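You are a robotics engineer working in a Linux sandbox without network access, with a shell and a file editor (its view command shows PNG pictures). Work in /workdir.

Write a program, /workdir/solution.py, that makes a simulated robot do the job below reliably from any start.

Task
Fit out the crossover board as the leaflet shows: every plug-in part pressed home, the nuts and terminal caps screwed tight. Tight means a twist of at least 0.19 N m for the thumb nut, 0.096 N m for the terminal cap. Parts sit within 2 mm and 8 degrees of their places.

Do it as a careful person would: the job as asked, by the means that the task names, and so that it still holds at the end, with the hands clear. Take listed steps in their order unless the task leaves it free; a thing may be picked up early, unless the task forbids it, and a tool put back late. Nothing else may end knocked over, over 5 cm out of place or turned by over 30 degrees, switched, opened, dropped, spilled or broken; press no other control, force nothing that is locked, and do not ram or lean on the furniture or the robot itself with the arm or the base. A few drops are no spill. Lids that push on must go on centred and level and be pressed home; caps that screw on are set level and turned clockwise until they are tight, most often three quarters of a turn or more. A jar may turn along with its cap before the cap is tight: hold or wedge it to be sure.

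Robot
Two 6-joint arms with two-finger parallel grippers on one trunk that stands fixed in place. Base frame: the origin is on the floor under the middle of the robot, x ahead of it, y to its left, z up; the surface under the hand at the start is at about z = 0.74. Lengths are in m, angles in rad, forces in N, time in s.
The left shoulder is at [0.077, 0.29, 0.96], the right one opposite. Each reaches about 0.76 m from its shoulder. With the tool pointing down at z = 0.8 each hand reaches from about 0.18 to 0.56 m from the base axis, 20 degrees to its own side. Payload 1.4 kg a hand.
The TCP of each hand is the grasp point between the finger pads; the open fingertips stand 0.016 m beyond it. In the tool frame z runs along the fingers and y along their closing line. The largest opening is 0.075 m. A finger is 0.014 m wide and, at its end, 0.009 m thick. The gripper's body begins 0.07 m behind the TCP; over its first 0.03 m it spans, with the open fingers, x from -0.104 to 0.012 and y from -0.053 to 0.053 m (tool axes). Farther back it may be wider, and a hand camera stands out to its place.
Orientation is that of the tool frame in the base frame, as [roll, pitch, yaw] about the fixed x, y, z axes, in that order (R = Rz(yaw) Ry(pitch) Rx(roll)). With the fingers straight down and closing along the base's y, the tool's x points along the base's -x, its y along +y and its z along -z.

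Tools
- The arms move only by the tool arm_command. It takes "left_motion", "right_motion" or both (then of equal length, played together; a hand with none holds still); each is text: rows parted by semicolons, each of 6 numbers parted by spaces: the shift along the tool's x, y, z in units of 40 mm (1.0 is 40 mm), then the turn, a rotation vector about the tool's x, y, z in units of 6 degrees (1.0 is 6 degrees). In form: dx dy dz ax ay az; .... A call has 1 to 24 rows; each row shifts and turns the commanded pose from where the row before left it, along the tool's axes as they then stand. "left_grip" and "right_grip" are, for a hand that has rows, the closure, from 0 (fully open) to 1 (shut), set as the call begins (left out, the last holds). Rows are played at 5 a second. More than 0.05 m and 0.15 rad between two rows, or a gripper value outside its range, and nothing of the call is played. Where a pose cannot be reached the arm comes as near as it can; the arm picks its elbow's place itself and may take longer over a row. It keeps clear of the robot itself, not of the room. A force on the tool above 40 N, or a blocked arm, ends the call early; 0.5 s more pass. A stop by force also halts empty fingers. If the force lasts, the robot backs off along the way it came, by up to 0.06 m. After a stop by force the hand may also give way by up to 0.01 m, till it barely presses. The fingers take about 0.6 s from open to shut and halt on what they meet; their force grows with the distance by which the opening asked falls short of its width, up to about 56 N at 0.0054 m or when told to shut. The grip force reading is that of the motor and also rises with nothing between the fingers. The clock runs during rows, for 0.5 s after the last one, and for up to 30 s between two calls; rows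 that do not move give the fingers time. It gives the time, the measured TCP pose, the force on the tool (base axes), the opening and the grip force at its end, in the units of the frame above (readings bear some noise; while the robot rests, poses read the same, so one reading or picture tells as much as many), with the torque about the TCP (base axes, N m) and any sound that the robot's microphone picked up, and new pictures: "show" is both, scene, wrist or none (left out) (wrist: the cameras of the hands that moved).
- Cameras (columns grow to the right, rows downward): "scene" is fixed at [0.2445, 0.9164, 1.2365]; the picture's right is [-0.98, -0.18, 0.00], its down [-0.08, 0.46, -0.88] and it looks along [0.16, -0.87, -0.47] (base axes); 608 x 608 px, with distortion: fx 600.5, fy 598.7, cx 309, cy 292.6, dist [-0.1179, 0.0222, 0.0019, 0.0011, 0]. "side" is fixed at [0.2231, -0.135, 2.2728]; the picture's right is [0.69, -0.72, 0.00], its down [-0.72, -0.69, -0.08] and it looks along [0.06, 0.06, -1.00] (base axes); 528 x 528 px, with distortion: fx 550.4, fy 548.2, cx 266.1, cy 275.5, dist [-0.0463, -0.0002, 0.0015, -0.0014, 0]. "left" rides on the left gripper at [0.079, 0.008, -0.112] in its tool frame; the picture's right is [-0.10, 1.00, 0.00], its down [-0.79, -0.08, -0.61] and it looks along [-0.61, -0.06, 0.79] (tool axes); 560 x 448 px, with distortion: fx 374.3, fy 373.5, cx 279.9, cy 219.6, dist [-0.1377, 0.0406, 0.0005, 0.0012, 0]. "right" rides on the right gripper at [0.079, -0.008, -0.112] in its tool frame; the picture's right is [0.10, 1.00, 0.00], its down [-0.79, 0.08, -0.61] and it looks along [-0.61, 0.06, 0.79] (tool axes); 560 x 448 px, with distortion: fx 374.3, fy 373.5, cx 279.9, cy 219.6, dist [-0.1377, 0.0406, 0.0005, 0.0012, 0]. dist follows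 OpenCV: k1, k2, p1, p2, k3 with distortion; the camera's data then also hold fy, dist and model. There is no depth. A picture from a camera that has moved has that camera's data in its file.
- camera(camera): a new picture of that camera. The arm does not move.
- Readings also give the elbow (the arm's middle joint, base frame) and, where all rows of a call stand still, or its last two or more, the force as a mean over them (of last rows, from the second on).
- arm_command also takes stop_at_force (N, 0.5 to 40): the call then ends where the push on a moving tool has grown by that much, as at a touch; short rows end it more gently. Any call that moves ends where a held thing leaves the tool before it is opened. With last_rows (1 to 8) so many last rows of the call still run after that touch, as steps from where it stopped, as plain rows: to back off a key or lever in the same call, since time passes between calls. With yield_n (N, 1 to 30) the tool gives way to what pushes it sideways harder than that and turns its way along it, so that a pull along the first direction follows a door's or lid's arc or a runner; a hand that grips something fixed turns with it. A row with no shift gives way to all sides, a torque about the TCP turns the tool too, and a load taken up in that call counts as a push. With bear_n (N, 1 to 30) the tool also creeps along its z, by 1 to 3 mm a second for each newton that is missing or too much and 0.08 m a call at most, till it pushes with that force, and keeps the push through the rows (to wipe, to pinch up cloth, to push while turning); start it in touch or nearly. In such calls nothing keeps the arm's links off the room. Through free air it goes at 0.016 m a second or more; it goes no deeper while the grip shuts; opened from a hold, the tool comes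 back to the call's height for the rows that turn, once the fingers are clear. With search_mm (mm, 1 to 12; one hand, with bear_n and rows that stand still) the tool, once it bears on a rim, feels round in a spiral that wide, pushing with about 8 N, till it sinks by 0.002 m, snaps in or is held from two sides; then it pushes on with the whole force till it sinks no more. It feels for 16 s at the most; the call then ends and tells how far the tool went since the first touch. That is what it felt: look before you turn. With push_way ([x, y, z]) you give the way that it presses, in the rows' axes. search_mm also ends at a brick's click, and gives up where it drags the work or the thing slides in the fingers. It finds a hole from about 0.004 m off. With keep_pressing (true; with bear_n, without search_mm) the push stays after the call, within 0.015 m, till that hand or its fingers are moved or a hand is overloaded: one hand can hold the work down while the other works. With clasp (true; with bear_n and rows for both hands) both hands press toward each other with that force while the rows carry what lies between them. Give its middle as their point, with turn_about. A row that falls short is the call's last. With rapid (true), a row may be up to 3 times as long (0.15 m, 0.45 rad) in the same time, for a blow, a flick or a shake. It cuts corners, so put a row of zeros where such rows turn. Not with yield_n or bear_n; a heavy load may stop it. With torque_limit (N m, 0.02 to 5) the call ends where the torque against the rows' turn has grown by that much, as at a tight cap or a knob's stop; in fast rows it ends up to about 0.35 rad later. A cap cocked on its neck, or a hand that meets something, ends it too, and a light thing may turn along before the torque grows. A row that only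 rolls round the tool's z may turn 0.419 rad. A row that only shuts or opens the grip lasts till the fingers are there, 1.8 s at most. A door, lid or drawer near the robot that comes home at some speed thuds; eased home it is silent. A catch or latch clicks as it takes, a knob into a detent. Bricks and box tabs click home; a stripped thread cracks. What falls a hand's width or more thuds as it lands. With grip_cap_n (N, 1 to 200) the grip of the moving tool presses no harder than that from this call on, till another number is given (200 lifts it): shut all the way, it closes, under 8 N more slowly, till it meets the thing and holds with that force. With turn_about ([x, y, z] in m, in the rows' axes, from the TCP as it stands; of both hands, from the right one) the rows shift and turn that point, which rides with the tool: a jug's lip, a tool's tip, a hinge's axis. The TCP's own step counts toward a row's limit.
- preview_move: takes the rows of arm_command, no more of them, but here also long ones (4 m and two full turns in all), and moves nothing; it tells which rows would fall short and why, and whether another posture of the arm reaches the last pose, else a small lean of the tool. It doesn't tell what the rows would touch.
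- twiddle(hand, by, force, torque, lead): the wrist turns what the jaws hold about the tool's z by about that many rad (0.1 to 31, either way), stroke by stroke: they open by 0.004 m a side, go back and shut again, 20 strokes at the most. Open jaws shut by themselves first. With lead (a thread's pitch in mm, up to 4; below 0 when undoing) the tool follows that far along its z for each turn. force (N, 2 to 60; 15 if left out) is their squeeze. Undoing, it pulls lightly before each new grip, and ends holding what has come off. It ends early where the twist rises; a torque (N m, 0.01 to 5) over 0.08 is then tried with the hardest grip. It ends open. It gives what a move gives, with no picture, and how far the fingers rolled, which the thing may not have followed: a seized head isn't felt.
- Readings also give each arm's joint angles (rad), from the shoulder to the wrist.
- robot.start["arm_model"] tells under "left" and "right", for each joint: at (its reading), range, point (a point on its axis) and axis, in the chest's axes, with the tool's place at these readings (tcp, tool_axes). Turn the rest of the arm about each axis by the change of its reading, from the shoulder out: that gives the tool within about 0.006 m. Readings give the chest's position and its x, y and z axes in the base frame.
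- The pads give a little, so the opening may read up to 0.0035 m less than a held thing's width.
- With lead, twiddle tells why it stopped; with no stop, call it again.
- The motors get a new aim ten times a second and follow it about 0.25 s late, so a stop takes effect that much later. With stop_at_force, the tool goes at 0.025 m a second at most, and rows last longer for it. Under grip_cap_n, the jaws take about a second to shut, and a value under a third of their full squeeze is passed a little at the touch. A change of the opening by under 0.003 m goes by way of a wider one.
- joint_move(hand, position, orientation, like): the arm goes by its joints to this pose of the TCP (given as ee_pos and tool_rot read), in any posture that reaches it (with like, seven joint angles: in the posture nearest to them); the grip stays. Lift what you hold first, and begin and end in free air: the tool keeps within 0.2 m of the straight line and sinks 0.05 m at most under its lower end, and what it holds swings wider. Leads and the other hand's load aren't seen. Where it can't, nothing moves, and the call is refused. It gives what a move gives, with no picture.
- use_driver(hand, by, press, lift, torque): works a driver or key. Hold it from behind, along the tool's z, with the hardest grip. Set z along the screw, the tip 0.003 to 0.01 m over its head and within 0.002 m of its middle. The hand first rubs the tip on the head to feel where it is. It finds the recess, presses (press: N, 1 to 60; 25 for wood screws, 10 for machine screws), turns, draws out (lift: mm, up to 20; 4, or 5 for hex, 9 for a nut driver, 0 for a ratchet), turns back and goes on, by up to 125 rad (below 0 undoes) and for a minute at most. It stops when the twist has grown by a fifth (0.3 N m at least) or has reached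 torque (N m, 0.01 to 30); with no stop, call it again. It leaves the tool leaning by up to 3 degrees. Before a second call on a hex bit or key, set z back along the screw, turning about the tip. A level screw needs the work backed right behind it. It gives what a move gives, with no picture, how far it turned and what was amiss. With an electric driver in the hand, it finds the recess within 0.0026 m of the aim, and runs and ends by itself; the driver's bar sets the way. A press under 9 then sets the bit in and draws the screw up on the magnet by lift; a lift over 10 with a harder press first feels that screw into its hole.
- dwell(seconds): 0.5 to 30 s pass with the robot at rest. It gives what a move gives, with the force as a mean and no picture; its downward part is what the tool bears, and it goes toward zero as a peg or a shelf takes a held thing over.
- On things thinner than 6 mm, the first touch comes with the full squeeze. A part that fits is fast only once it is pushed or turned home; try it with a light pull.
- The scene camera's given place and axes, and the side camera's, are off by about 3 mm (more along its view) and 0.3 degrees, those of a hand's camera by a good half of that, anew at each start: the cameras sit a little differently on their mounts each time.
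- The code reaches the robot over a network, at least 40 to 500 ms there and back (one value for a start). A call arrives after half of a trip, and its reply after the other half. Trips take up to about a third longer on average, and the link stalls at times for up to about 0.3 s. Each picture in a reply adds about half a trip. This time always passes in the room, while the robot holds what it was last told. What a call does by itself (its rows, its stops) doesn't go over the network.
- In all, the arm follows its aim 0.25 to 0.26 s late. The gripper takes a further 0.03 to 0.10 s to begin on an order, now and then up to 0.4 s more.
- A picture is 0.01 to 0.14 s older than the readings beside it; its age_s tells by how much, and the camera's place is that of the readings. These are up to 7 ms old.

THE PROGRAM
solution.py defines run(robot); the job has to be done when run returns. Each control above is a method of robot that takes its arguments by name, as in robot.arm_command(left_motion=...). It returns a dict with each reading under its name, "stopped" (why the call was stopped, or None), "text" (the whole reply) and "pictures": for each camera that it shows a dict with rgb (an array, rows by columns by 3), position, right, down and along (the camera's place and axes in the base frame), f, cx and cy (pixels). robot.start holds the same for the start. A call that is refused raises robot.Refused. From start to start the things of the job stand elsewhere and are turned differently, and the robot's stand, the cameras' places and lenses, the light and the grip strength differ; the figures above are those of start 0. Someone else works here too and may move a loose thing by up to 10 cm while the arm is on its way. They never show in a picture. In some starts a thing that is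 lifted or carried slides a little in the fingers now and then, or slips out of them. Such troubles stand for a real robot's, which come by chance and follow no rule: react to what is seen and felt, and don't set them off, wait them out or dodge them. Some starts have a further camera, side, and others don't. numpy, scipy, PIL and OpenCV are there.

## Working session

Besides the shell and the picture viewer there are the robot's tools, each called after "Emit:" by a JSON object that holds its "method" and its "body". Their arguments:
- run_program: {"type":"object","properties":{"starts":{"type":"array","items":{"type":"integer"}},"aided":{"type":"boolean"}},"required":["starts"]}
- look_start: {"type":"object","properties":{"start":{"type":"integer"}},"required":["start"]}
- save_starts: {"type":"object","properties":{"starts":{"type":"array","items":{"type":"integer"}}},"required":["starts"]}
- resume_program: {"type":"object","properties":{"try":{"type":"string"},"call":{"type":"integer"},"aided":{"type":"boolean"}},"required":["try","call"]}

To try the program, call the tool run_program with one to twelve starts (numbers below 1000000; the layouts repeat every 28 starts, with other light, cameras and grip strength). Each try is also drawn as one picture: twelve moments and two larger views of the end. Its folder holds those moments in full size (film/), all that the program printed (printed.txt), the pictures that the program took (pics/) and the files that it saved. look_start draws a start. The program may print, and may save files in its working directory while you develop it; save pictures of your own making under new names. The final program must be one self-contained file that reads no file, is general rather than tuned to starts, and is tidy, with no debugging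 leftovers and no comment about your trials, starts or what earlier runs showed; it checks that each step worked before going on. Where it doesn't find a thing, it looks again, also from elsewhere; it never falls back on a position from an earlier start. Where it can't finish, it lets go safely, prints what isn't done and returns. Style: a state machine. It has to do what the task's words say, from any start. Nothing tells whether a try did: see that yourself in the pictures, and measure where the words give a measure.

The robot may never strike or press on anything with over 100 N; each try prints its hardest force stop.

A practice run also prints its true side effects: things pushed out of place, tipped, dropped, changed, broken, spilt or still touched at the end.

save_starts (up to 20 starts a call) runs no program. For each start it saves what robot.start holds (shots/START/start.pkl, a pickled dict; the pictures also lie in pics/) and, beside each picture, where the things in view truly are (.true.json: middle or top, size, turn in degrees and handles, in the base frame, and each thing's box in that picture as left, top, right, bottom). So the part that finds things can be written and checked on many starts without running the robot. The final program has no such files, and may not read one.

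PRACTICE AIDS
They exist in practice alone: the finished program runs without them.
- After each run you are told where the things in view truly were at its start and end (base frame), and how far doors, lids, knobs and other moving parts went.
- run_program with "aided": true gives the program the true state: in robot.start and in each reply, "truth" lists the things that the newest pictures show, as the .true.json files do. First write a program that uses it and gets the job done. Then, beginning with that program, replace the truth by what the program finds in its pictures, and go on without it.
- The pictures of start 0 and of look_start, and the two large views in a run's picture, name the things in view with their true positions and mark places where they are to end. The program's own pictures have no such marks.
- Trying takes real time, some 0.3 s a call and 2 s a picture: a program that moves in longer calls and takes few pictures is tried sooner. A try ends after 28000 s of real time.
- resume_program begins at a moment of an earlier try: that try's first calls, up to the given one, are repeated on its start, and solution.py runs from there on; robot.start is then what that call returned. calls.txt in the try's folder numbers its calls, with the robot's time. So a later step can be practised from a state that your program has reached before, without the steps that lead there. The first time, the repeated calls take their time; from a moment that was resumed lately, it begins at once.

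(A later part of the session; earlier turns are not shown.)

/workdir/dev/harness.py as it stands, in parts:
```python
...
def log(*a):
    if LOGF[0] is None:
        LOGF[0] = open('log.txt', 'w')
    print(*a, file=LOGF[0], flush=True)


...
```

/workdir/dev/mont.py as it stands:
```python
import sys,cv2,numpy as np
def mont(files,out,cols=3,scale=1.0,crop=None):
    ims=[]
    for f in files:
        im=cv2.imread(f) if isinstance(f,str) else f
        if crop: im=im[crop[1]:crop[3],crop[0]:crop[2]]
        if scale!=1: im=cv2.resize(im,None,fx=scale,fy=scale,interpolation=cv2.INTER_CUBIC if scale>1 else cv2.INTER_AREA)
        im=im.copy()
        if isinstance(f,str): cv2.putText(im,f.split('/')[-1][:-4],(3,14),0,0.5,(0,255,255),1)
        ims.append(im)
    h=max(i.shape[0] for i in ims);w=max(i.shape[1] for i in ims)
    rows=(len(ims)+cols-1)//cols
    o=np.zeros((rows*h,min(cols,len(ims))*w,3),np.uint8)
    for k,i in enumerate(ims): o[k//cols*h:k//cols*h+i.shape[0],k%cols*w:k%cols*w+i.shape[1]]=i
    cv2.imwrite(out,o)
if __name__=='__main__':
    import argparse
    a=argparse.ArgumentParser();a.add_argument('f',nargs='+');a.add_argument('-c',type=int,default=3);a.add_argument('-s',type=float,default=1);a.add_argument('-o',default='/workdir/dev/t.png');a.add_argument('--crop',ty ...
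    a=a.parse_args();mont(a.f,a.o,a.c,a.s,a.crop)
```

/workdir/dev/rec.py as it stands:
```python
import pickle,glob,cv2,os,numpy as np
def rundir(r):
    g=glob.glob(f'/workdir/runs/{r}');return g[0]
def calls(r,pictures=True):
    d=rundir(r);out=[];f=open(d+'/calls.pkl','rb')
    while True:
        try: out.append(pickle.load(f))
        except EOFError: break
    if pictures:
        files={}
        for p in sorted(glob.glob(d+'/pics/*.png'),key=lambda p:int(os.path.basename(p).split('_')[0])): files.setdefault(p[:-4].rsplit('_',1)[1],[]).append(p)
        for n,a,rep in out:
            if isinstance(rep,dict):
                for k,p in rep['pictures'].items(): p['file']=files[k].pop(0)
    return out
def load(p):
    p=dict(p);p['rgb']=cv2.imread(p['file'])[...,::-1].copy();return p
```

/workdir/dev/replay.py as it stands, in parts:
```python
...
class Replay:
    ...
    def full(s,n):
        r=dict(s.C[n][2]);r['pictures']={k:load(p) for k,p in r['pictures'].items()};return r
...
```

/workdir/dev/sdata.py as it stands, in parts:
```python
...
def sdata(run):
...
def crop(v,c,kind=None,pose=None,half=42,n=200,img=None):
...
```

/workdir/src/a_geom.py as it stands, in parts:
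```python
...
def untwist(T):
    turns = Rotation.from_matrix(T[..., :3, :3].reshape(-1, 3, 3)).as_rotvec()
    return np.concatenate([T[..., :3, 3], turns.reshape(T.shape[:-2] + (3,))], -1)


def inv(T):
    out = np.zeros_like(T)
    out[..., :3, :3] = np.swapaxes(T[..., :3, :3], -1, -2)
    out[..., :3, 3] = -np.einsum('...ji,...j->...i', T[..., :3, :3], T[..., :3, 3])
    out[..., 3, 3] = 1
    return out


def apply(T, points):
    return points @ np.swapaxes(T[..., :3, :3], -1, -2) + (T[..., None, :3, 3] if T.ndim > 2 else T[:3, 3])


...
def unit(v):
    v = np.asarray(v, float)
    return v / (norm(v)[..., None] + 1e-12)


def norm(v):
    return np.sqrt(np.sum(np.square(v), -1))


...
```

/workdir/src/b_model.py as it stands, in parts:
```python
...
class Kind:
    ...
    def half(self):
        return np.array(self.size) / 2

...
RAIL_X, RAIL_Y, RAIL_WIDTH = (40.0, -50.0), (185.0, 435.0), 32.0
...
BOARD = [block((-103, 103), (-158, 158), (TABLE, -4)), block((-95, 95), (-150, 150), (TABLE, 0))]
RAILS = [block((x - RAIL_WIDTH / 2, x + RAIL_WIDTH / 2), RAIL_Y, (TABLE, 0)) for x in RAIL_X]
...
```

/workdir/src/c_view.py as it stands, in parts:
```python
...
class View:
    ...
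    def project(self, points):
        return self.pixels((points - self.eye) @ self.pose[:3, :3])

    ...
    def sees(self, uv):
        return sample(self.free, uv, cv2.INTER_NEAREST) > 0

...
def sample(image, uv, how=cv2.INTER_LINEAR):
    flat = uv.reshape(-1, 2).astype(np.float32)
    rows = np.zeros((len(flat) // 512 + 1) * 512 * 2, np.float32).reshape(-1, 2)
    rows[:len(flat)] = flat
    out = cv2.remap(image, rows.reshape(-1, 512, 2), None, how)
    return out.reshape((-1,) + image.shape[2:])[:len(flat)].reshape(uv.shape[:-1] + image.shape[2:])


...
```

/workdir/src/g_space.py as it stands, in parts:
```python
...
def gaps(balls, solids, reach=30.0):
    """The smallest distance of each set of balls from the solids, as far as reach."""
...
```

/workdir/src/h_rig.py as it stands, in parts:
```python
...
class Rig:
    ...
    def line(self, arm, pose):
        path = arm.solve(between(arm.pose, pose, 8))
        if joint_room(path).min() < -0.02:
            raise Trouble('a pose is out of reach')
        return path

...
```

View /workdir/dev/t.png

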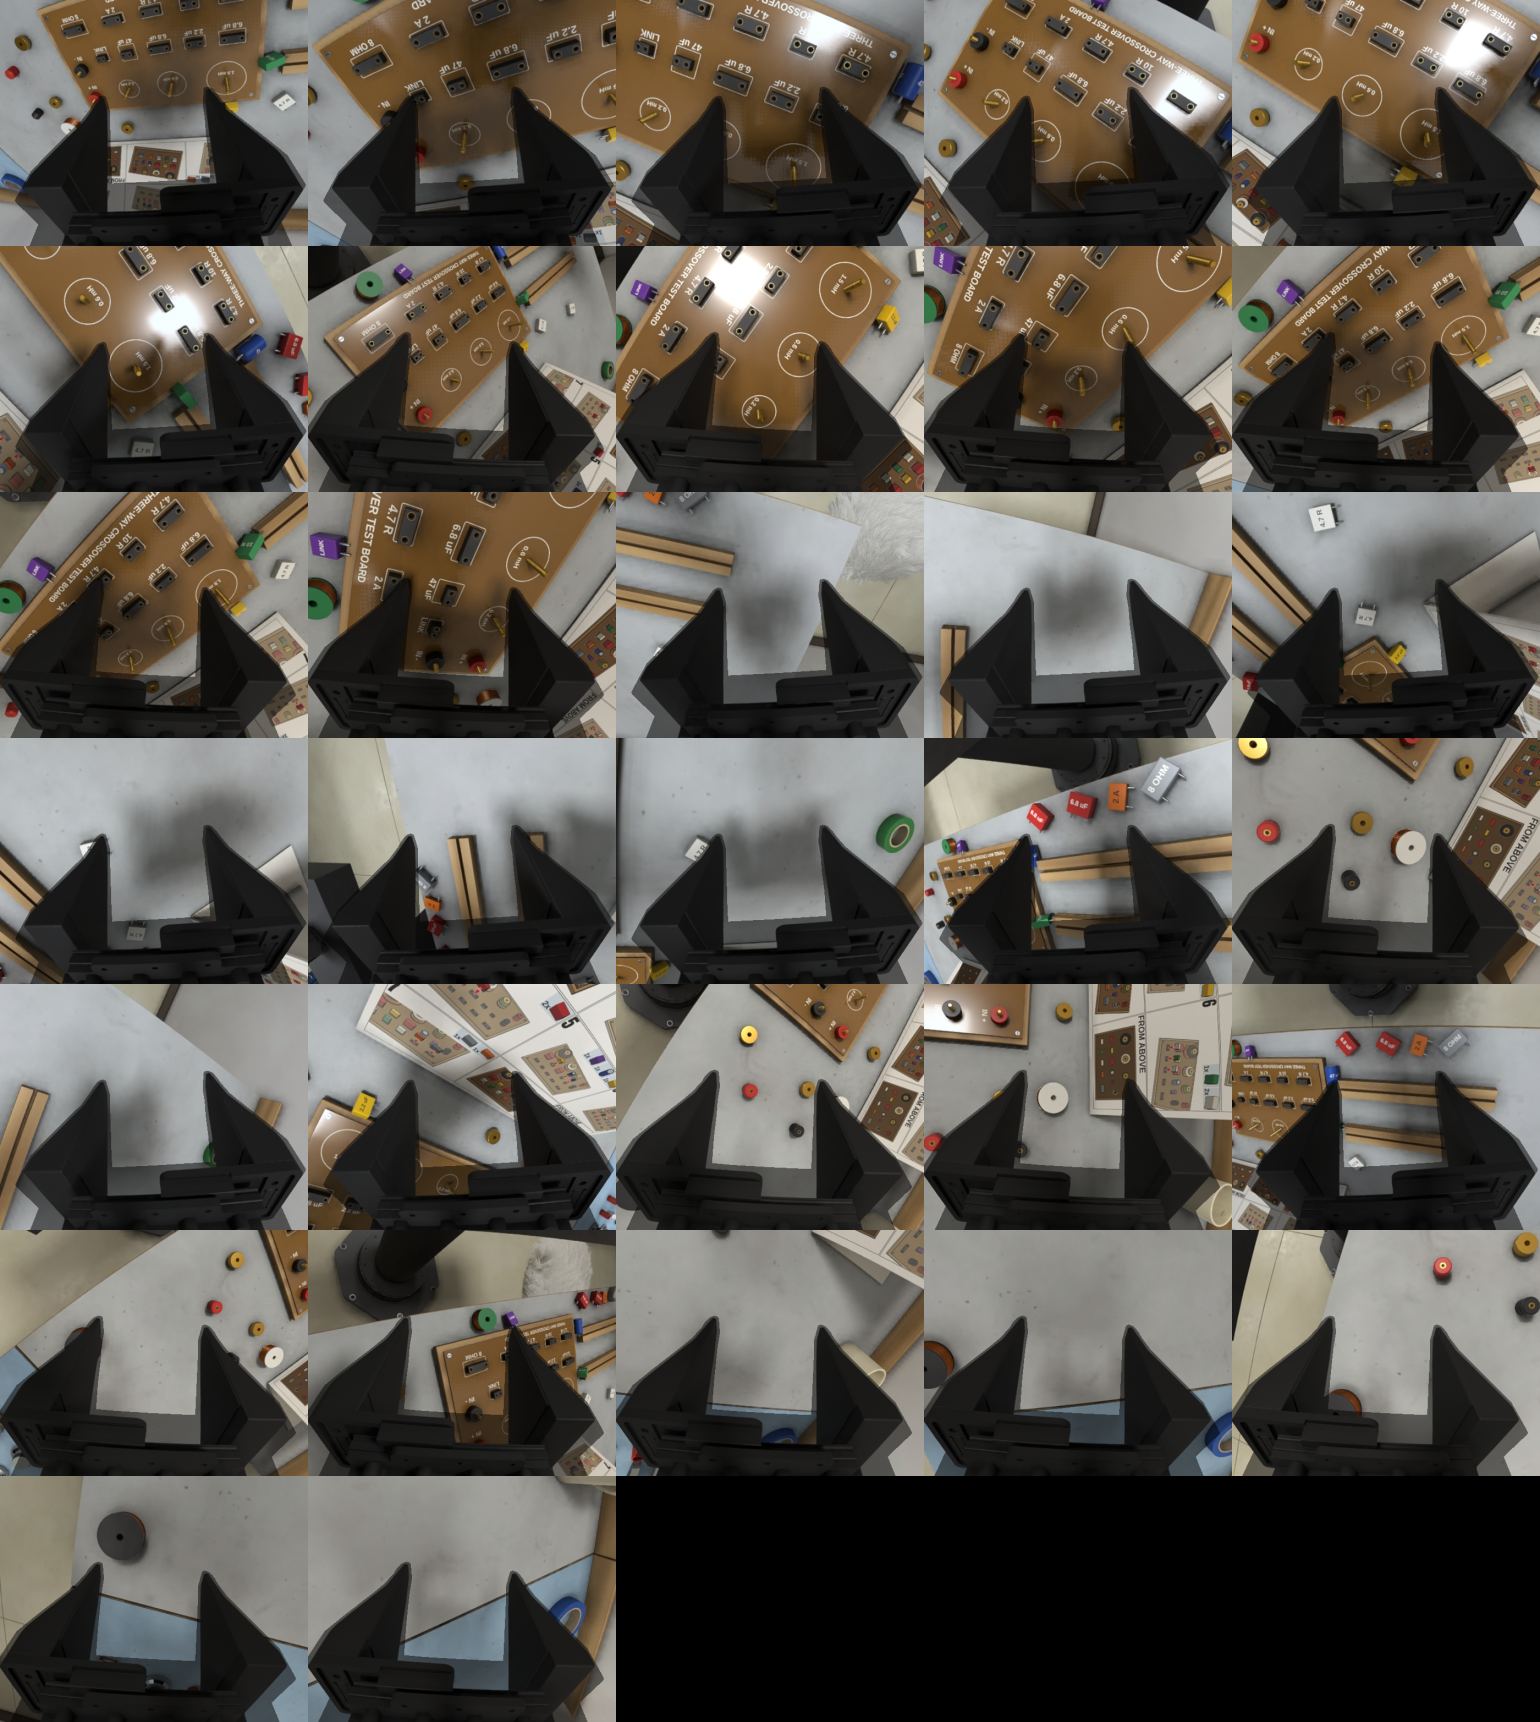

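Emit:
{"method": "run_program", "body": {"starts": [1,4,10,17,20,24,27,51], "aided": true}}

```text
start 1: the program ran to its end; ended at 136 s after 55 calls; force stops 0; side effects: none; picture: runs/016_start1/film.png
truly, at the start (base frame, m): large coil middle [0.419, -0.329, 0.753], turned 83.0 degrees; medium coil middle [0.589, -0.353, 0.751], turned -110.0 degrees; small coil middle [0.587, -0.143, 0.749], turned 42.0 degrees; film capacitor middle [0.584, 0.251, 0.748], turned -80.0 degrees; box capacitor middle [0.607, 0.047, 0.746], turned -113.0 degrees; film capacitor middle [0.68, 0.489, 0.748], turned 12.0 degrees; can capacitor middle [0.505, 0.193, 0.761], turned 155.0 degrees; cement resistor middle [0.436, 0.421, 0.746], turned 83.0 degrees; power resistor middle [0.349, 0.415, 0.746], turned -105.0 degrees; cement resistor middle [0.666, 0.325, 0.746], turned 62.0 degrees; tweeter fuse middle [0.351, 0.229, 0.745], turned -128.0 degrees; link plug middle [0.602, 0.501, 0.746], turned 162.0 degrees; load plug middle [0.538, 0.464, 0.749], turned -98.0 degrees; thumb nut middle [0.364, -0.187, 0.746], turned -165.0 degrees; thumb nut middle [0.36, -0.417, 0.746], turned 17.0 degrees; thumb nut middle [0.483, -0.212, 0.746], turned -106.0 degrees
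truly, at the end (base frame, m): large coil middle [0.419, -0.329, 0.753], turned 83.0 degrees; medium coil middle [0.589, -0.353, 0.751], turned -110.0 degrees; small coil middle [0.587, -0.143, 0.749], turned 42.0 degrees; film capacitor middle [0.584, 0.251, 0.748], turned -80.0 degrees; box capacitor middle [0.607, 0.047, 0.746], turned -113.0 degrees; film capacitor middle [0.68, 0.489, 0.748], turned 12.0 degrees; can capacitor middle [0.505, 0.193, 0.761], turned 155.0 degrees; cement resistor middle [0.436, 0.421, 0.746], turned 83.0 degrees; power resistor middle [0.349, 0.415, 0.746], turned -105.0 degrees; cement resistor middle [0.666, 0.325, 0.746], turned 62.0 degrees; tweeter fuse middle [0.351, 0.229, 0.745], turned -128.0 degrees; link plug middle [0.602, 0.501, 0.746], turned 162.0 degrees; load plug middle [0.538, 0.464, 0.749], turned -98.0 degrees; thumb nut middle [0.364, -0.187, 0.746], turned -165.0 degrees; thumb nut middle [0.36, -0.417, 0.746], turned 17.0 degrees; thumb nut middle [0.483, -0.212, 0.746], turned -106.0 degrees

start 4: the program ran to its end; ended at 119 s after 50 calls; force stops 0; side effects: none; picture: runs/016_start4/film.png
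truly, at the start (base frame, m): large coil middle [0.426, -0.529, 0.753], turned -43.0 degrees; medium coil middle [0.317, -0.309, 0.751], turned -30.0 degrees; small coil middle [0.516, -0.502, 0.749], turned -76.0 degrees; film capacitor middle [0.592, 0.182, 0.748], turned 82.0 degrees; box capacitor middle [0.32, 0.346, 0.746], turned -122.0 degrees; film capacitor middle [0.535, 0.133, 0.748], turned 73.0 degrees; can capacitor middle [0.62, 0.237, 0.751], turned 6.0 degrees; cement resistor middle [0.345, 0.246, 0.746], turned 22.0 degrees; power resistor middle [0.316, 0.094, 0.746], turned -80.0 degrees; cement resistor middle [0.57, 0.309, 0.746], turned 154.0 degrees; tweeter fuse middle [0.342, 0.147, 0.745], turned -93.0 degrees; link plug middle [0.595, -0.002, 0.746], turned 160.0 degrees; load plug middle [0.327, -0.167, 0.749], turned -175.0 degrees; thumb nut middle [0.327, -0.08, 0.746], turned 158.0 degrees; thumb nut middle [0.414, -0.279, 0.746], turned 13.0 degrees; thumb nut middle [0.348, -0.421, 0.746], turned -27.0 degrees
truly, at the end (base frame, m): large coil middle [0.426, -0.529, 0.753], turned -43.0 degrees; medium coil middle [0.317, -0.309, 0.751], turned -30.0 degrees; small coil middle [0.516, -0.502, 0.749], turned -76.0 degrees; film capacitor middle [0.592, 0.182, 0.748], turned 82.0 degrees; box capacitor middle [0.32, 0.346, 0.746], turned -122.0 degrees; film capacitor middle [0.535, 0.133, 0.748], turned 73.0 degrees; can capacitor middle [0.62, 0.237, 0.751], turned 6.0 degrees; cement resistor middle [0.345, 0.246, 0.746], turned 22.0 degrees; power resistor middle [0.316, 0.094, 0.746], turned -80.0 degrees; cement resistor middle [0.57, 0.309, 0.746], turned 154.0 degrees; tweeter fuse middle [0.342, 0.147, 0.745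], turned -93.0 degrees; link plug middle [0.595, -0.002, 0.746], turned 160.0 degrees; load plug middle [0.327, -0.167, 0.749], turned -175.0 degrees; thumb nut middle [0.327, -0.08, 0.746], turned 158.0 degrees; thumb nut middle [0.414, -0.279, 0.746], turned 13.0 degrees; thumb nut middle [0.348, -0.421, 0.746], turned -27.0 degrees

start 10: the program ran to its end; ended at 102 s after 45 calls; force stops 0; side effects: none; picture: runs/016_start10/film.png
truly, at the start (base frame, m): large coil middle [0.374, -0.375, 0.753], turned 108.0 degrees; medium coil middle [0.264, -0.33, 0.751], turned -146.0 degrees; small coil middle [0.288, -0.145, 0.749], turned 31.0 degrees; film capacitor middle [0.253, 0.419, 0.748], turned -171.0 degrees; box capacitor middle [0.49, 0.469, 0.746], turned -170.0 degrees; film capacitor middle [0.258, 0.35, 0.748], turned -106.0 degrees; can capacitor middle [0.493, 0.57, 0.751], turned -99.0 degrees; cement resistor middle [0.511, 0.363, 0.746], turned -85.0 degrees; power resistor middle [0.298, 0.646, 0.746], turned -132.0 degrees; cement resistor middle [0.36, 0.285, 0.755], turned 180.0 degrees; tweeter fuse middle [0.487, 0.304, 0.745], turned 100.0 degrees; link plug middle [0.342, 0.588, 0.746], turned -90.0 degrees; load plug middle [0.263, 0.504, 0.749], turned -93.0 degrees; thumb nut middle [0.444, -0.12, 0.746], turned 36.0 degrees; thumb nut middle [0.323, -0.074, 0.746], turned -22.0 degrees; thumb nut middle [0.51, 0.078, 0.746], turned -45.0 degrees
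truly, at the end (base frame, m): large coil middle [0.374, -0.375, 0.753], turned 108.0 degrees; medium coil middle [0.264, -0.33, 0.751], turned -146.0 degrees; small coil middle [0.288, -0.145, 0.749], turned 31.0 degrees; film capacitor middle [0.253, 0.419, 0.748], turned -171.0 degrees; box capacitor middle [0.49, 0.469, 0.746], turned -170.0 degrees; film capacitor middle [0.258, 0.35, 0.748], turned -106.0 degrees; can capacitor middle [0.493, 0.57, 0.751], turned -99.0 degrees; cement resistor middle [0.511, 0.363, 0.746], turned -85.0 degrees; power resistor middle [0.298, 0.646, 0.746], turned -132.0 degrees; cement resistor middle [0.36, 0.285, 0.755], turned 180.0 degrees; tweeter fuse middle [0.487, 0.304, 0.745], turned 100.0 degrees; link plug middle [0.342, 0.588, 0.746], turned -90.0 degrees; load plug middle [0.263, 0.504, 0.749], turned -93.0 degrees; thumb nut middle [0.444, -0.12, 0.746], turned 36.0 degrees; thumb nut middle [0.323, -0.074, 0.746], turned -22.0 degrees; thumb nut middle [0.51, 0.078, 0.746], turned -45.0 degrees

start 17: the program ran to its end; ended at 106 s after 43 calls; force stops 0; side effects: none; picture: runs/016_start17/film.png
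truly, at the start (base frame, m): large coil middle [0.655, -0.424, 0.753], turned -133.0 degrees; medium coil middle [0.459, -0.382, 0.751], turned 146.0 degrees; small coil middle [0.587, -0.304, 0.749], turned -19.0 degrees; film capacitor middle [0.348, 0.308, 0.748], turned 57.0 degrees; box capacitor middle [0.603, -0.076, 0.746], turned -29.0 degrees; film capacitor middle [0.615, 0.25, 0.748], turned 152.0 degrees; can capacitor middle [0.442, 0.219, 0.751], turned 177.0 degrees; cement resistor middle [0.54, 0.431, 0.746], turned -50.0 degrees; power resistor middle [0.43, 0.464, 0.746], turned 41.0 degrees; cement resistor middle [0.61, 0.083, 0.746], turned -51.0 degrees; tweeter fuse middle [0.466, 0.331, 0.754], turned -79.0 degrees; link plug middle [0.347, 0.233, 0.746], turned -143.0 degrees; load plug middle [0.419, 0.139, 0.752], turned 180.0 degrees; thumb nut middle [0.598, -0.237, 0.746], turned -54.0 degrees; thumb nut middle [0.397, -0.288, 0.746], turned -166.0 degrees; thumb nut middle [0.348, -0.424, 0.746], turned -38.0 degrees
truly, at the end (base frame, m): large coil middle [0.655, -0.424, 0.753], turned -133.0 degrees; medium coil middle [0.459, -0.382, 0.751], turned 146.0 degrees; small coil middle [0.587, -0.304, 0.749], turned -19.0 degrees; film capacitor middle [0.348, 0.308, 0.748], turned 57.0 degrees; box capacitor middle [0.603, -0.076, 0.746], turned -29.0 degrees; film capacitor middle [0.615, 0.25, 0.748], turned 152.0 degrees; can capacitor middle [0.442, 0.219, 0.751], turned 177.0 degrees; cement resistor middle [0.54, 0.431, 0.746], turned -50.0 degrees; power resistor middle [0.43, 0.464, 0.746], turned 41.0 degrees; cement resistor middle [0.61, 0.083, 0.746], turned -51.0 degrees; tweeter fuse middle [0.466, 0.331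, 0.754], turned -79.0 degrees; link plug middle [0.347, 0.233, 0.746], turned -143.0 degrees; load plug middle [0.419, 0.139, 0.752], turned 180.0 degrees; thumb nut middle [0.598, -0.237, 0.746], turned -54.0 degrees; thumb nut middle [0.397, -0.288, 0.746], turned -166.0 degrees; thumb nut middle [0.348, -0.424, 0.746], turned -38.0 degrees

start 20: the program ran to its end; ended at 146 s after 55 calls; force stops 0; side effects: none; picture: runs/016_start20/film.png
truly, at the start (base frame, m): large coil middle [0.371, -0.326, 0.753], turned -112.0 degrees; medium coil middle [0.569, -0.314, 0.751], turned 86.0 degrees; small coil middle [0.69, -0.2, 0.749], turned 84.0 degrees; film capacitor middle [0.688, 0.349, 0.748], turned -115.0 degrees; box capacitor middle [0.616, 0.162, 0.746], turned -87.0 degrees; film capacitor middle [0.331, 0.306, 0.748], turned -158.0 degrees; can capacitor middle [0.456, 0.31, 0.756], turned -90.0 degrees; cement resistor middle [0.442, 0.387, 0.746], turned -114.0 degrees; power resistor middle [0.55, 0.298, 0.746], turned -4.0 degrees; cement resistor middle [0.47, 0.587, 0.746], turned -54.0 degrees; tweeter fuse middle [0.594, 0.373, 0.745], turned -157.0 degrees; link plug middle [0.324, 0.05, 0.746], turned 71.0 degrees; load plug middle [0.555, 0.239, 0.755], turned -174.0 degrees; thumb nut middle [0.382, -0.106, 0.746], turned -86.0 degrees; thumb nut middle [0.516, -0.135, 0.746], turned 15.0 degrees; thumb nut middle [0.592, -0.023, 0.746], turned 75.0 degrees
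truly, at the end (base frame, m): large coil middle [0.371, -0.326, 0.753], turned -112.0 degrees; medium coil middle [0.569, -0.314, 0.751], turned 86.0 degrees; small coil middle [0.69, -0.2, 0.749], turned 84.0 degrees; film capacitor middle [0.688, 0.349, 0.748], turned -115.0 degrees; box capacitor middle [0.616, 0.162, 0.746], turned -87.0 degrees; film capacitor middle [0.331, 0.306, 0.748], turned -158.0 degrees; can capacitor middle [0.456, 0.31, 0.756], turned -90.0 degrees; cement resistor middle [0.442, 0.387, 0.746], turned -114.0 degrees; power resistor middle [0.55, 0.298, 0.746], turned -4.0 degrees; cement resistor middle [0.47, 0.587, 0.746], turned -54.0 degrees; tweeter fuse middle [0.594, 0.373, 0.745], turned -157.0 degrees; link plug middle [0.324, 0.05, 0.746], turned 71.0 degrees; load plug middle [0.555, 0.239, 0.755], turned -174.0 degrees; thumb nut middle [0.382, -0.106, 0.746], turned -86.0 degrees; thumb nut middle [0.516, -0.135, 0.746], turned 15.0 degrees; thumb nut middle [0.592, -0.023, 0.746], turned 75.0 degrees

start 24: the program ran to its end; ended at 158 s after 56 calls; force stops 0; side effects: none; picture: runs/016_start24/film.png
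truly, at the start (base frame, m): large coil middle [0.405, -0.275, 0.753], turned -89.0 degrees; medium coil middle [0.419, -0.504, 0.751], turned 157.0 degrees; small coil middle [0.542, -0.217, 0.749], turned -149.0 degrees; film capacitor middle [0.521, 0.304, 0.748], turned 154.0 degrees; box capacitor middle [0.571, 0.151, 0.746], turned -119.0 degrees; film capacitor middle [0.435, 0.19, 0.752], turned 0.0 degrees; can capacitor middle [0.393, 0.456, 0.751], turned 47.0 degrees; cement resistor middle [0.379, 0.366, 0.752], turned 78.0 degrees; power resistor middle [0.519, 0.133, 0.75], turned 47.0 degrees; cement resistor middle [0.293, 0.222, 0.746], turned 75.0 degrees; tweeter fuse middle [0.533, 0.237, 0.745], turned -70.0 degrees; link plug middle [0.52, 0.371, 0.746], turned 13.0 degrees; load plug middle [0.276, 0.448, 0.749], turned -167.0 degrees; thumb nut middle [0.273, -0.138, 0.746], turned 82.0 degrees; thumb nut middle [0.442, -0.423, 0.746], turned 16.0 degrees; thumb nut middle [0.309, -0.237, 0.746], turned -36.0 degrees
truly, at the end (base frame, m): large coil middle [0.405, -0.275, 0.753], turned -89.0 degrees; medium coil middle [0.419, -0.504, 0.751], turned 157.0 degrees; small coil middle [0.542, -0.217, 0.749], turned -149.0 degrees; film capacitor middle [0.521, 0.304, 0.748], turned 154.0 degrees; box capacitor middle [0.571, 0.151, 0.746], turned -119.0 degrees; film capacitor middle [0.435, 0.19, 0.752], turned 0.0 degrees; can capacitor middle [0.393, 0.456, 0.751], turned 47.0 degrees; cement resistor middle [0.379, 0.366, 0.752], turned 78.0 degrees; power resistor middle [0.519, 0.133, 0.75], turned 47.0 degrees; cement resistor middle [0.293, 0.222, 0.746], turned 75.0 degrees; tweeter fuse middle [0.533, 0.237, 0.745],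 turned -70.0 degrees; link plug middle [0.52, 0.371, 0.746], turned 13.0 degrees; load plug middle [0.276, 0.448, 0.749], turned -167.0 degrees; thumb nut middle [0.273, -0.138, 0.746], turned 82.0 degrees; thumb nut middle [0.442, -0.423, 0.746], turned 16.0 degrees; thumb nut middle [0.309, -0.237, 0.746], turned -36.0 degrees

start 27: the program ran to its end; ended at 126 s after 49 calls; force stops 0; side effects: none; picture: runs/016_start27/film.png
truly, at the start (base frame, m): large coil middle [0.359, -0.261, 0.753], turned 171.0 degrees; medium coil middle [0.494, -0.308, 0.751], turned 45.0 degrees; small coil middle [0.428, -0.228, 0.749], turned 18.0 degrees; film capacitor middle [0.331, 0.305, 0.748], turned 134.0 degrees; box capacitor middle [0.564, 0.239, 0.746], turned -137.0 degrees; film capacitor middle [0.428, 0.501, 0.748], turned -127.0 degrees; can capacitor middle [0.624, 0.253, 0.751], turned 102.0 degrees; cement resistor middle [0.339, 0.243, 0.746], turned 81.0 degrees; power resistor middle [0.604, 0.309, 0.746], turned 115.0 degrees; cement resistor middle [0.525, 0.429, 0.746], turned 86.0 degrees; tweeter fuse middle [0.345, 0.489, 0.745], turned -136.0 degrees; link plug middle [0.464, 0.401, 0.752], turned -96.0 degrees; load plug middle [0.347, 0.428, 0.749], turned -19.0 degrees; thumb nut middle [0.566, -0.296, 0.746], turned 94.0 degrees; thumb nut middle [0.606, -0.065, 0.746], turned 169.0 degrees; thumb nut middle [0.567, -0.144, 0.746], turned 88.0 degrees
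truly, at the end (base frame, m): large coil middle [0.359, -0.261, 0.753], turned 171.0 degrees; medium coil middle [0.494, -0.308, 0.751], turned 45.0 degrees; small coil middle [0.428, -0.228, 0.749], turned 18.0 degrees; film capacitor middle [0.331, 0.305, 0.748], turned 134.0 degrees; box capacitor middle [0.564, 0.239, 0.746], turned -137.0 degrees; film capacitor middle [0.428, 0.501, 0.748], turned -127.0 degrees; can capacitor middle [0.624, 0.253, 0.751], turned 102.0 degrees; cement resistor middle [0.339, 0.243, 0.746], turned 81.0 degrees; power resistor middle [0.604, 0.309, 0.746], turned 115.0 degrees; cement resistor middle [0.525, 0.429, 0.746], turned 86.0 degrees; tweeter fuse middle [0.345, 0.489, 0.745], turned -136.0 degrees; link plug middle [0.464, 0.401, 0.752], turned -96.0 degrees; load plug middle [0.347, 0.428, 0.749], turned -19.0 degrees; thumb nut middle [0.566, -0.296, 0.746], turned 94.0 degrees; thumb nut middle [0.606, -0.065, 0.746], turned 169.0 degrees; thumb nut middle [0.567, -0.144, 0.746], turned 88.0 degrees

start 51: the program ran to its end; ended at 125 s after 47 calls; force stops 0; side effects: none; picture: runs/016_start51/film.png
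truly, at the start (base frame, m): large coil middle [0.463, -0.243, 0.753], turned -3.0 degrees; medium coil middle [0.355, -0.341, 0.751], turned -110.0 degrees; small coil middle [0.222, 0.164, 0.749], turned -2.0 degrees; film capacitor middle [0.445, 0.424, 0.748], turned 54.0 degrees; box capacitor middle [0.215, 0.045, 0.746], turned 170.0 degrees; film capacitor middle [0.289, 0.242, 0.752], turned 178.0 degrees; can capacitor middle [0.397, 0.534, 0.751], turned 29.0 degrees; cement resistor middle [0.249, 0.241, 0.746], turned -162.0 degrees; power resistor middle [0.359, 0.331, 0.746], turned 171.0 degrees; cement resistor middle [0.377, 0.579, 0.746], turned 32.0 degrees; tweeter fuse middle [0.245, 0.436, 0.745], turned -83.0 degrees; link plug middle [0.338, 0.408, 0.746], turned 28.0 degrees; load plug middle [0.256, 0.315, 0.749], turned 139.0 degrees; thumb nut middle [0.549, -0.293, 0.746], turned -156.0 degrees; thumb nut middle [0.255, -0.36, 0.746], turned -52.0 degrees; thumb nut middle [0.226, -0.281, 0.746], turned -119.0 degrees
truly, at the end (base frame, m): large coil middle [0.463, -0.243, 0.753], turned -3.0 degrees; medium coil middle [0.355, -0.341, 0.751], turned -110.0 degrees; small coil middle [0.222, 0.164, 0.749], turned -2.0 degrees; film capacitor middle [0.445, 0.424, 0.748], turned 54.0 degrees; box capacitor middle [0.215, 0.045, 0.746], turned 170.0 degrees; film capacitor middle [0.289, 0.242, 0.752], turned 178.0 degrees; can capacitor middle [0.397, 0.534, 0.751], turned 29.0 degrees; cement resistor middle [0.249, 0.241, 0.746], turned -162.0 degrees; power resistor middle [0.359, 0.331, 0.746], turned 171.0 degrees; cement resistor middle [0.377, 0.579, 0.746], turned 32.0 degrees; tweeter fuse middle [0.245, 0.436, 0.745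], turned -83.0 degrees; link plug middle [0.338, 0.408, 0.746], turned 28.0 degrees; load plug middle [0.256, 0.315, 0.749], turned 139.0 degrees; thumb nut middle [0.549, -0.293, 0.746], turned -156.0 degrees; thumb nut middle [0.255, -0.36, 0.746], turned -52.0 degrees; thumb nut middle [0.226, -0.281, 0.746], turned -119.0 degrees
```

```bash
cd /workdir; for d in runs/016*; do echo $d $(cat $d/log.txt | cut -c1-100); done; cd dev; python - <<'E'
from sdata import *
runs=sorted(os.path.basename(p) for p in glob.glob('/workdir/runs/01[56]_*'))
ims=[]
for r in runs:
    views,close,truth,back,base=sdata(r)
    P=np.array([t[1] for t in truth]);print(r,untwist(inv(base))[[0,1,2,5]],P.min(0),P.max(0),len(close))
    for t,vs in close:
        c=apply(base,1000*np.array(t['centre']))
        if abs(t['tilt']-90)>2 or t['name'][:3]in('loa',): ims+=[crop(v,c,n=150) for v in vs[:3]]
mont(ims,'t.png',9)
E
```

```text
runs/016_start1 board 14 6.376638119 37.5 survey 35 45 10.173141807999999 112.2 end 55 11.015139284
runs/016_start10 board 14 6.2866504480000005 32.6 Traceback (most recent call last): File "solution.py", line 1848, in run views = m.survey((-140, -530), (260, 570), views); log('survey', len(views), robot.count, time.p KeyError: 'clock' end 45 10.20401576
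runs/016_start17 board 14 5.883215911 32.4 Traceback (most recent call last): File "solution.py", line 1848, in run views = m.survey((-140, -530), (260, 570), views); log('survey', len(views), robot.count, time.p KeyError: 'clock' end 43 9.517593576
runs/016_start20 board 14 7.067797741 35.8 survey 36 42 11.025549700000001 111.9 end 55 12.315837472
runs/016_start24 board 14 6.519806487 37.2 survey 36 41 10.290026503 111.4 end 56 11.755461179
runs/016_start27 board 14 6.264306254 36.2 survey 33 39 9.607338547 100.1 end 49 10.396212768
runs/016_start4 board 14 5.869100698 32.5 survey 35 43 9.705673538000001 101.3 end 50 10.336985952000001
runs/016_start51 board 15 7.095818907 39.9 survey 32 38 10.286447569 102.5 end 47 11.235077266000001
015_start0 [388.05 -31.21 757.96  -0.01] [-114.51 -485.48  -12.96] [213.44 502.39   6.04] 3
015_start13 [398.47  22.89 756.15  -0.  ] [-124.55 -509.9   -11.15] [158.55 368.09   2.85] 4
016_start1 [447.44  19.95 756.04  -0.  ] [ -99.46 -437.18  -11.04] [231.34 481.45   4.96] 3
016_start10 [340.51 131.71 757.28   0.04] [ -93.09 -507.59  -12.28] [178.71 515.48  -2.28] 0
016_start17 [456.65 -35.34 755.67  -0.02] [-115.74 -390.82   -9.67] [206.36 498.68  -1.67] 0
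016_start20 [444.13  68.04 756.04   0.  ] [-120.15 -393.95  -11.04] [245.55 518.93  -0.04] 4
016_start24 [396.91  16.94 755.91  -0.01] [-126.87 -520.58  -10.91] [172.22 438.96  -2.91] 5
016_start27 [458.67  36.6  760.53   0.04] [-118.17 -345.63  -15.53] [172.82 465.19  -7.53] 3
016_start4 [441.86 -78.14 756.82   0.01] [-126.54 -450.73  -11.82] [180.43 425.02  -3.82] 2
016_start51 [355.72  62.54 753.94  -0.02] [-140.38 -424.26   -8.94] [199.59 516.76  -0.94] 3
```

View /workdir/dev/t.png

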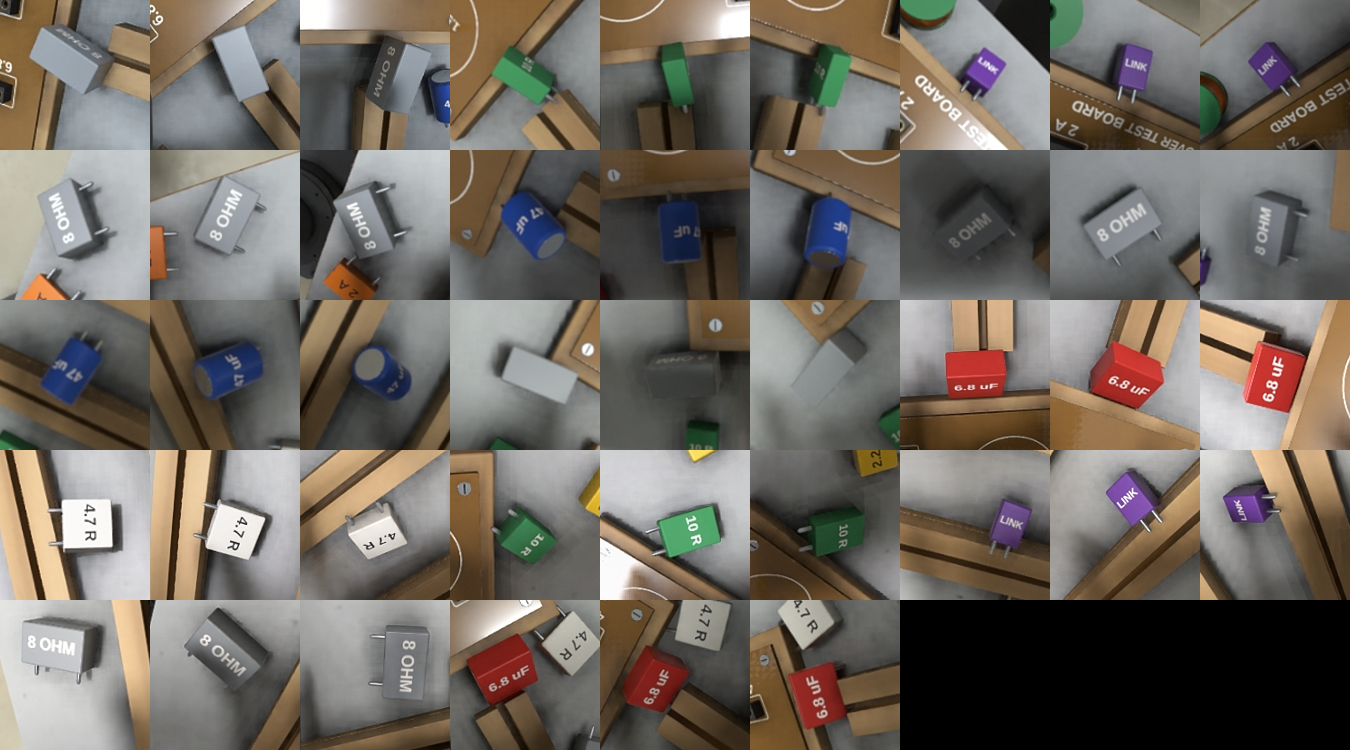

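```bash
cd /workdir/dev; cat > t30.py <<'E'
from sdata import *
runs=sorted(os.path.basename(p) for p in glob.glob('/workdir/runs/01[56]_*'))
D={}
rng=np.random.default_rng(0)
for r in runs:
    views,close,truth,back,base=sdata(r)
    allv=views+[v for _,vs in close for v in vs]
    tab=np.c_[rng.uniform(-130,200,3000),rng.uniform(-500,550,3000),np.full(3000,-16)]
    tab=tab[(gaps(np.c_[tab,0*tab[:,0]][:,None],BOARD+RAILS+back,40)>15)&(norm(tab[:,None]-np.array([t[1] for t in truth])).min(1)>40)]
    W={}
    for v in allv:
        uv=v.project(tab);s=v.sees(uv);v.tab=sample(v.light,uv[s]) if s.sum()>20 else None
        if v.tab is not None: W.setdefault(v.file[-7:],[]).append(np.median(v.tab-v.tab[:,1:2],0))
    print(r,{k:(np.median(w,0),np.std(w,0)) for k,w in W.items()},np.percentile([np.exp(np.median(v.tab[:,1]))-25 for v in allv if v.tab is not None],[0,50,100]))
    for v in allv:
        if v.tab is None: continue
        white=np.median(W[v.file[-7:]],0)+np.median(v.tab[:,1])
        def add(name,P):
            uv=v.project(P);s=v.sees(uv)&(unit(v.eye-P)[:,2]>0.7)
            if s.any(): D.setdefault(name,[]).append(sample(v.light,uv[s])-white)
        add('table',tab[:100])
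        for k,c,t in truth:
            if t['foot_top_z'][1]>0.775: continue
            a=rng.uniform(0,6.28,6);rad=(k.half[0]*0.6 if not k.pitch else rng.uniform(0,6,6)[:,None]);add(k.name,c+[0,0,k.half[2] if not k.pitch else k.half[0]]+rad*np.c_[np.cos(a),np.sin(a),0*a])
        add('rail',np.c_[rng.choice(RAIL_X,10)+rng.choice([-10,10],10),rng.uniform(200,420,10),np.zeros(10)])
        add('pcb',np.c_[rng.uniform(10,25,10),rng.uniform(-100,140,10),np.zeros(10)])
im=np.full((700,1400,3),255,np.uint8)
cols={'table':(120,120,120),'rail':(200,200,0),'pcb':(0,60,120)}
for n,(name,L) in enumerate(D.items()):
    L=np.vstack(L);f=np.c_[L[:,0]-L[:,1],L[:,2]-L[:,1],L.max(1)]
    print(f'{name:18}',len(L),np.percentile(f,[15,50,85],axis=0).T.round(2).tolist())
E
python t30.py
```

```text
015_start0 {'eft.png': (array([-0.04,  0.  ,  0.03], dtype=float32), array([0., 0., 0.], dtype=float32)), 'ght.png': (array([-0.05,  0.  ,  0.03], dtype=float32), array([0., 0., 0.], dtype=float32))} [139.27 170.01 205.21]
015_start13 {'eft.png': (array([-0.02,  0.  ,  0.01], dtype=float32), array([0., 0., 0.], dtype=float32)), 'ght.png': (array([ 0.01,  0.  , -0.03], dtype=float32), array([0., 0., 0.], dtype=float32))} [133.63 161.44 191.45]
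016_start1 {'eft.png': (array([-0.02,  0.  ,  0.01], dtype=float32), array([0., 0., 0.], dtype=float32)), 'ght.png': (array([-0.01,  0.  ,  0.  ], dtype=float32), array([0., 0., 0.], dtype=float32))} [106.28 141.66 159.76]
016_start10 {'eft.png': (array([-0.05,  0.  ,  0.04], dtype=float32), array([0., 0., 0.], dtype=float32)), 'ght.png': (array([-0.02,  0.  , -0.  ], dtype=float32), array([0., 0., 0.], dtype=float32))} [137.68 169.34 216.03]
016_start17 {'eft.png': (array([-0.02,  0.  ,  0.01], dtype=float32), array([0., 0., 0.], dtype=float32)), 'ght.png': (array([-0.01,  0.  , -0.  ], dtype=float32), array([0., 0., 0.], dtype=float32))} [118.37 178.66 211.51]
016_start20 {'eft.png': (array([-0.02,  0.  , -0.02], dtype=float32), array([0., 0., 0.], dtype=float32)), 'ght.png': (array([ 0.03,  0.  , -0.04], dtype=float32), array([0., 0., 0.], dtype=float32))} [128.22 168.69 198.11]
016_start24 {'eft.png': (array([0.  , 0.  , 0.01], dtype=float32), array([0., 0., 0.], dtype=float32)), 'ght.png': (array([0.04, 0.  , 0.06], dtype=float32), array([0., 0., 0.], dtype=float32))} [141.63 190.8  234.13]
016_start27 {'eft.png': (array([ 0.  ,  0.  , -0.01], dtype=float32), array([0., 0., 0.], dtype=float32)), 'ght.png': (array([-0.02,  0.  ,  0.02], dtype=float32), array([0., 0., 0.], dtype=float32))} [131.93 191.   219.69]
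016_start4 {'eft.png': (array([-0.02,  0.  , -0.01], dtype=float32), array([0., 0., 0.], dtype=float32)), 'ght.png': (array([-0.12,  0.  ,  0.04], dtype=float32), array([0., 0., 0.], dtype=float32))} [121.34 180.02 230.22]
016_start51 {'eft.png': (array([-0.01,  0.  , -0.02], dtype=float32), array([0.01, 0.  , 0.01], dtype=float32)), 'ght.png': (array([-0.03,  0.  ,  0.  ], dtype=float32), array([0., 0., 0.], dtype=float32))} [ 68.37 168.08 196.44]
table              4278 [[-0.01, 0.0, 0.01], [-0.01, 0.0, 0.01], [-0.2, 0.0, 0.06]]
rail               598 [[0.16, 0.18, 0.2], [-0.28, -0.26, -0.23], [-0.29, -0.01, 0.16]]
pcb                1093 [[0.2, 0.25, 0.27], [-0.45, -0.37, -0.24], [-0.58, -0.22, -0.14]]
small coil         209 [[-0.59, -0.49, -0.01], [-0.37, -0.34, -0.21], [-0.62, -0.25, -0.15]]
can capacitor      234 [[-0.34, -0.13, -0.0], [0.0, 0.39, 0.58], [-0.53, -0.22, -0.02]]
cement resistor    624 [[0.0, 0.02, 0.03], [-0.04, -0.03, -0.0], [-0.31, 0.04, 0.3]]
box capacitor      229 [[0.0, 0.15, 0.19], [-1.1, -0.74, -0.01], [-0.41, -0.03, 0.26]]
film capacitor     548 [[0.1, 0.79, 0.99], [-0.08, -0.04, -0.0], [-0.41, -0.07, 0.15]]
power resistor     310 [[-0.59, -0.51, -0.01], [-0.38, -0.35, 0.01], [-0.7, -0.29, -0.01]]
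tweeter fuse       291 [[0.01, 0.42, 0.52], [-0.62, -0.35, 0.0], [-0.29, -0.02, 0.23]]
link plug          400 [[-0.0, 0.17, 0.38], [0.0, 0.28, 0.65], [-0.63, -0.17, 0.07]]
medium coil        184 [[0.02, 0.02, 0.03], [-0.04, -0.03, -0.02], [-0.05, 0.26, 0.29]]
thumb nut          606 [[0.0, 0.18, 0.23], [-0.66, -0.5, -0.0], [-0.42, -0.08, 0.15]]
large coil         170 [[0.0, 0.01, 0.02], [0.0, 0.02, 0.03], [-0.93, -0.78, -0.5]]
load plug          286 [[-0.01, -0.0, 0.01], [-0.01, 0.01, 0.03], [-0.41, -0.1, 0.1]]
```

```bash
cd /workdir/dev; cat > t31.py <<'E'
from sdata import *
runs=sorted(os.path.basename(p) for p in glob.glob('/workdir/runs/01[56]_*'))
D={};rng=np.random.default_rng(0)
for r in runs:
    views,close,truth,back,base=sdata(r)
    for v in views:
        L=np.log(cv2.GaussianBlur(v.rgb.astype(np.float32),(0,0),0.8)+10)
        def add(name,P):
            uv=v.project(P);s=v.sees(uv)&(unit(v.eye-P)[:,2]>0.6)
            if s.any(): D.setdefault(name,[]).append(sample(L,uv[s]))
        for k,c,t in truth:
            if t['foot_top_z'][1]>0.775: continue
            a=rng.uniform(0,6.28,20);rad=(k.half[0]*0.6 if not k.pitch else rng.uniform(0,8,20)[:,None]);add(k.name,c+[0,0,k.half[2] if not k.pitch else k.half[0]]+rad*np.c_[np.cos(a),np.sin(a),0*a])
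            if 'coil' in k.name and unit(v.eye-c)[2]<0.8: add('copper',c+unit((v.eye-c)*[1,1,0])*k.half[0]*0.9+rng.normal(0,1.5,(10,3)))
        add('rail',np.c_[rng.choice(RAIL_X,10)+rng.uniform(-15,15,10),rng.uniform(200,420,10),np.zeros(10)])
        add('pcb',np.c_[rng.uniform(-100,100,20),rng.uniform(-155,155,20),np.zeros(20)])
ims=[]
for n,(name,L) in enumerate(D.items()):
    L=np.vstack(L);f=np.c_[L[:,0]-L[:,1],L[:,2]-L[:,1]];sat=norm(f);hue=np.degrees(np.arctan2(f[:,1],f[:,0]));s=sat>0.3
    if s.mean()>0.3: print(f'{name:18}',len(L),s.mean().round(2),np.percentile(hue[s],[5,20,50,80,95]).round(),np.percentile(sat[s],[5,20,50,80,95]))
    im=np.full((200,200,3),255,np.uint8);cv2.line(im,(80,0),(80,200),(200,200,200));cv2.line(im,(0,70),(200,70),(200,200,200))
    for p,l in zip(f,L): cv2.circle(im,(int(80+p[0]*70),int(70-p[1]*70)),0,tuple(float(x) for x in (np.exp(l)-10)[::-1]*0.8),-1)
    cv2.putText(im,name,(2,12),0,0.4,(0,0,0));ims.append(im)
mont(ims,'t.png',5,1.3)
E
python t31.py
```

```text
link plug          970 0.52 [56. 58. 60. 64. 72.] [0.34 0.45 0.72 0.88 0.97]
thumb nut          2498 0.6 [-82. -75. -72. -70. -66.] [0.42 0.65 0.76 0.82 0.9 ]
rail               416 0.81 [-62. -61. -59. -56. -54.] [0.31 0.33 0.36 0.4  0.5 ]
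pcb                1893 0.72 [-69. -62. -59. -55. -50.] [0.32 0.39 0.5  0.6  0.68]
small coil         775 0.84 [-155. -151. -148. -143.  -57.] [0.45 0.61 0.78 0.86 0.97]
can capacitor      577 0.47 [112. 115. 120. 123. 126.] [0.41 0.54 0.68 0.79 0.83]
copper             313 0.83 [-144.  -73.  -50.  -47.  -41.] [0.54 0.66 0.8  0.9  0.96]
film capacitor     1596 0.74 [-7. -5. -3. -1.  2.] [0.37 0.57 0.93 1.11 1.19]
box capacitor      979 0.66 [-84. -82. -81. -78. -74.] [0.44 0.8  1.13 1.35 1.43]
power resistor     798 0.65 [-151. -151. -149. -146. -144.] [0.38 0.63 0.77 0.81 0.84]
tweeter fuse       805 0.55 [-58. -56. -50. -44. -38.] [0.38 0.63 0.83 0.96 1.1 ]
```

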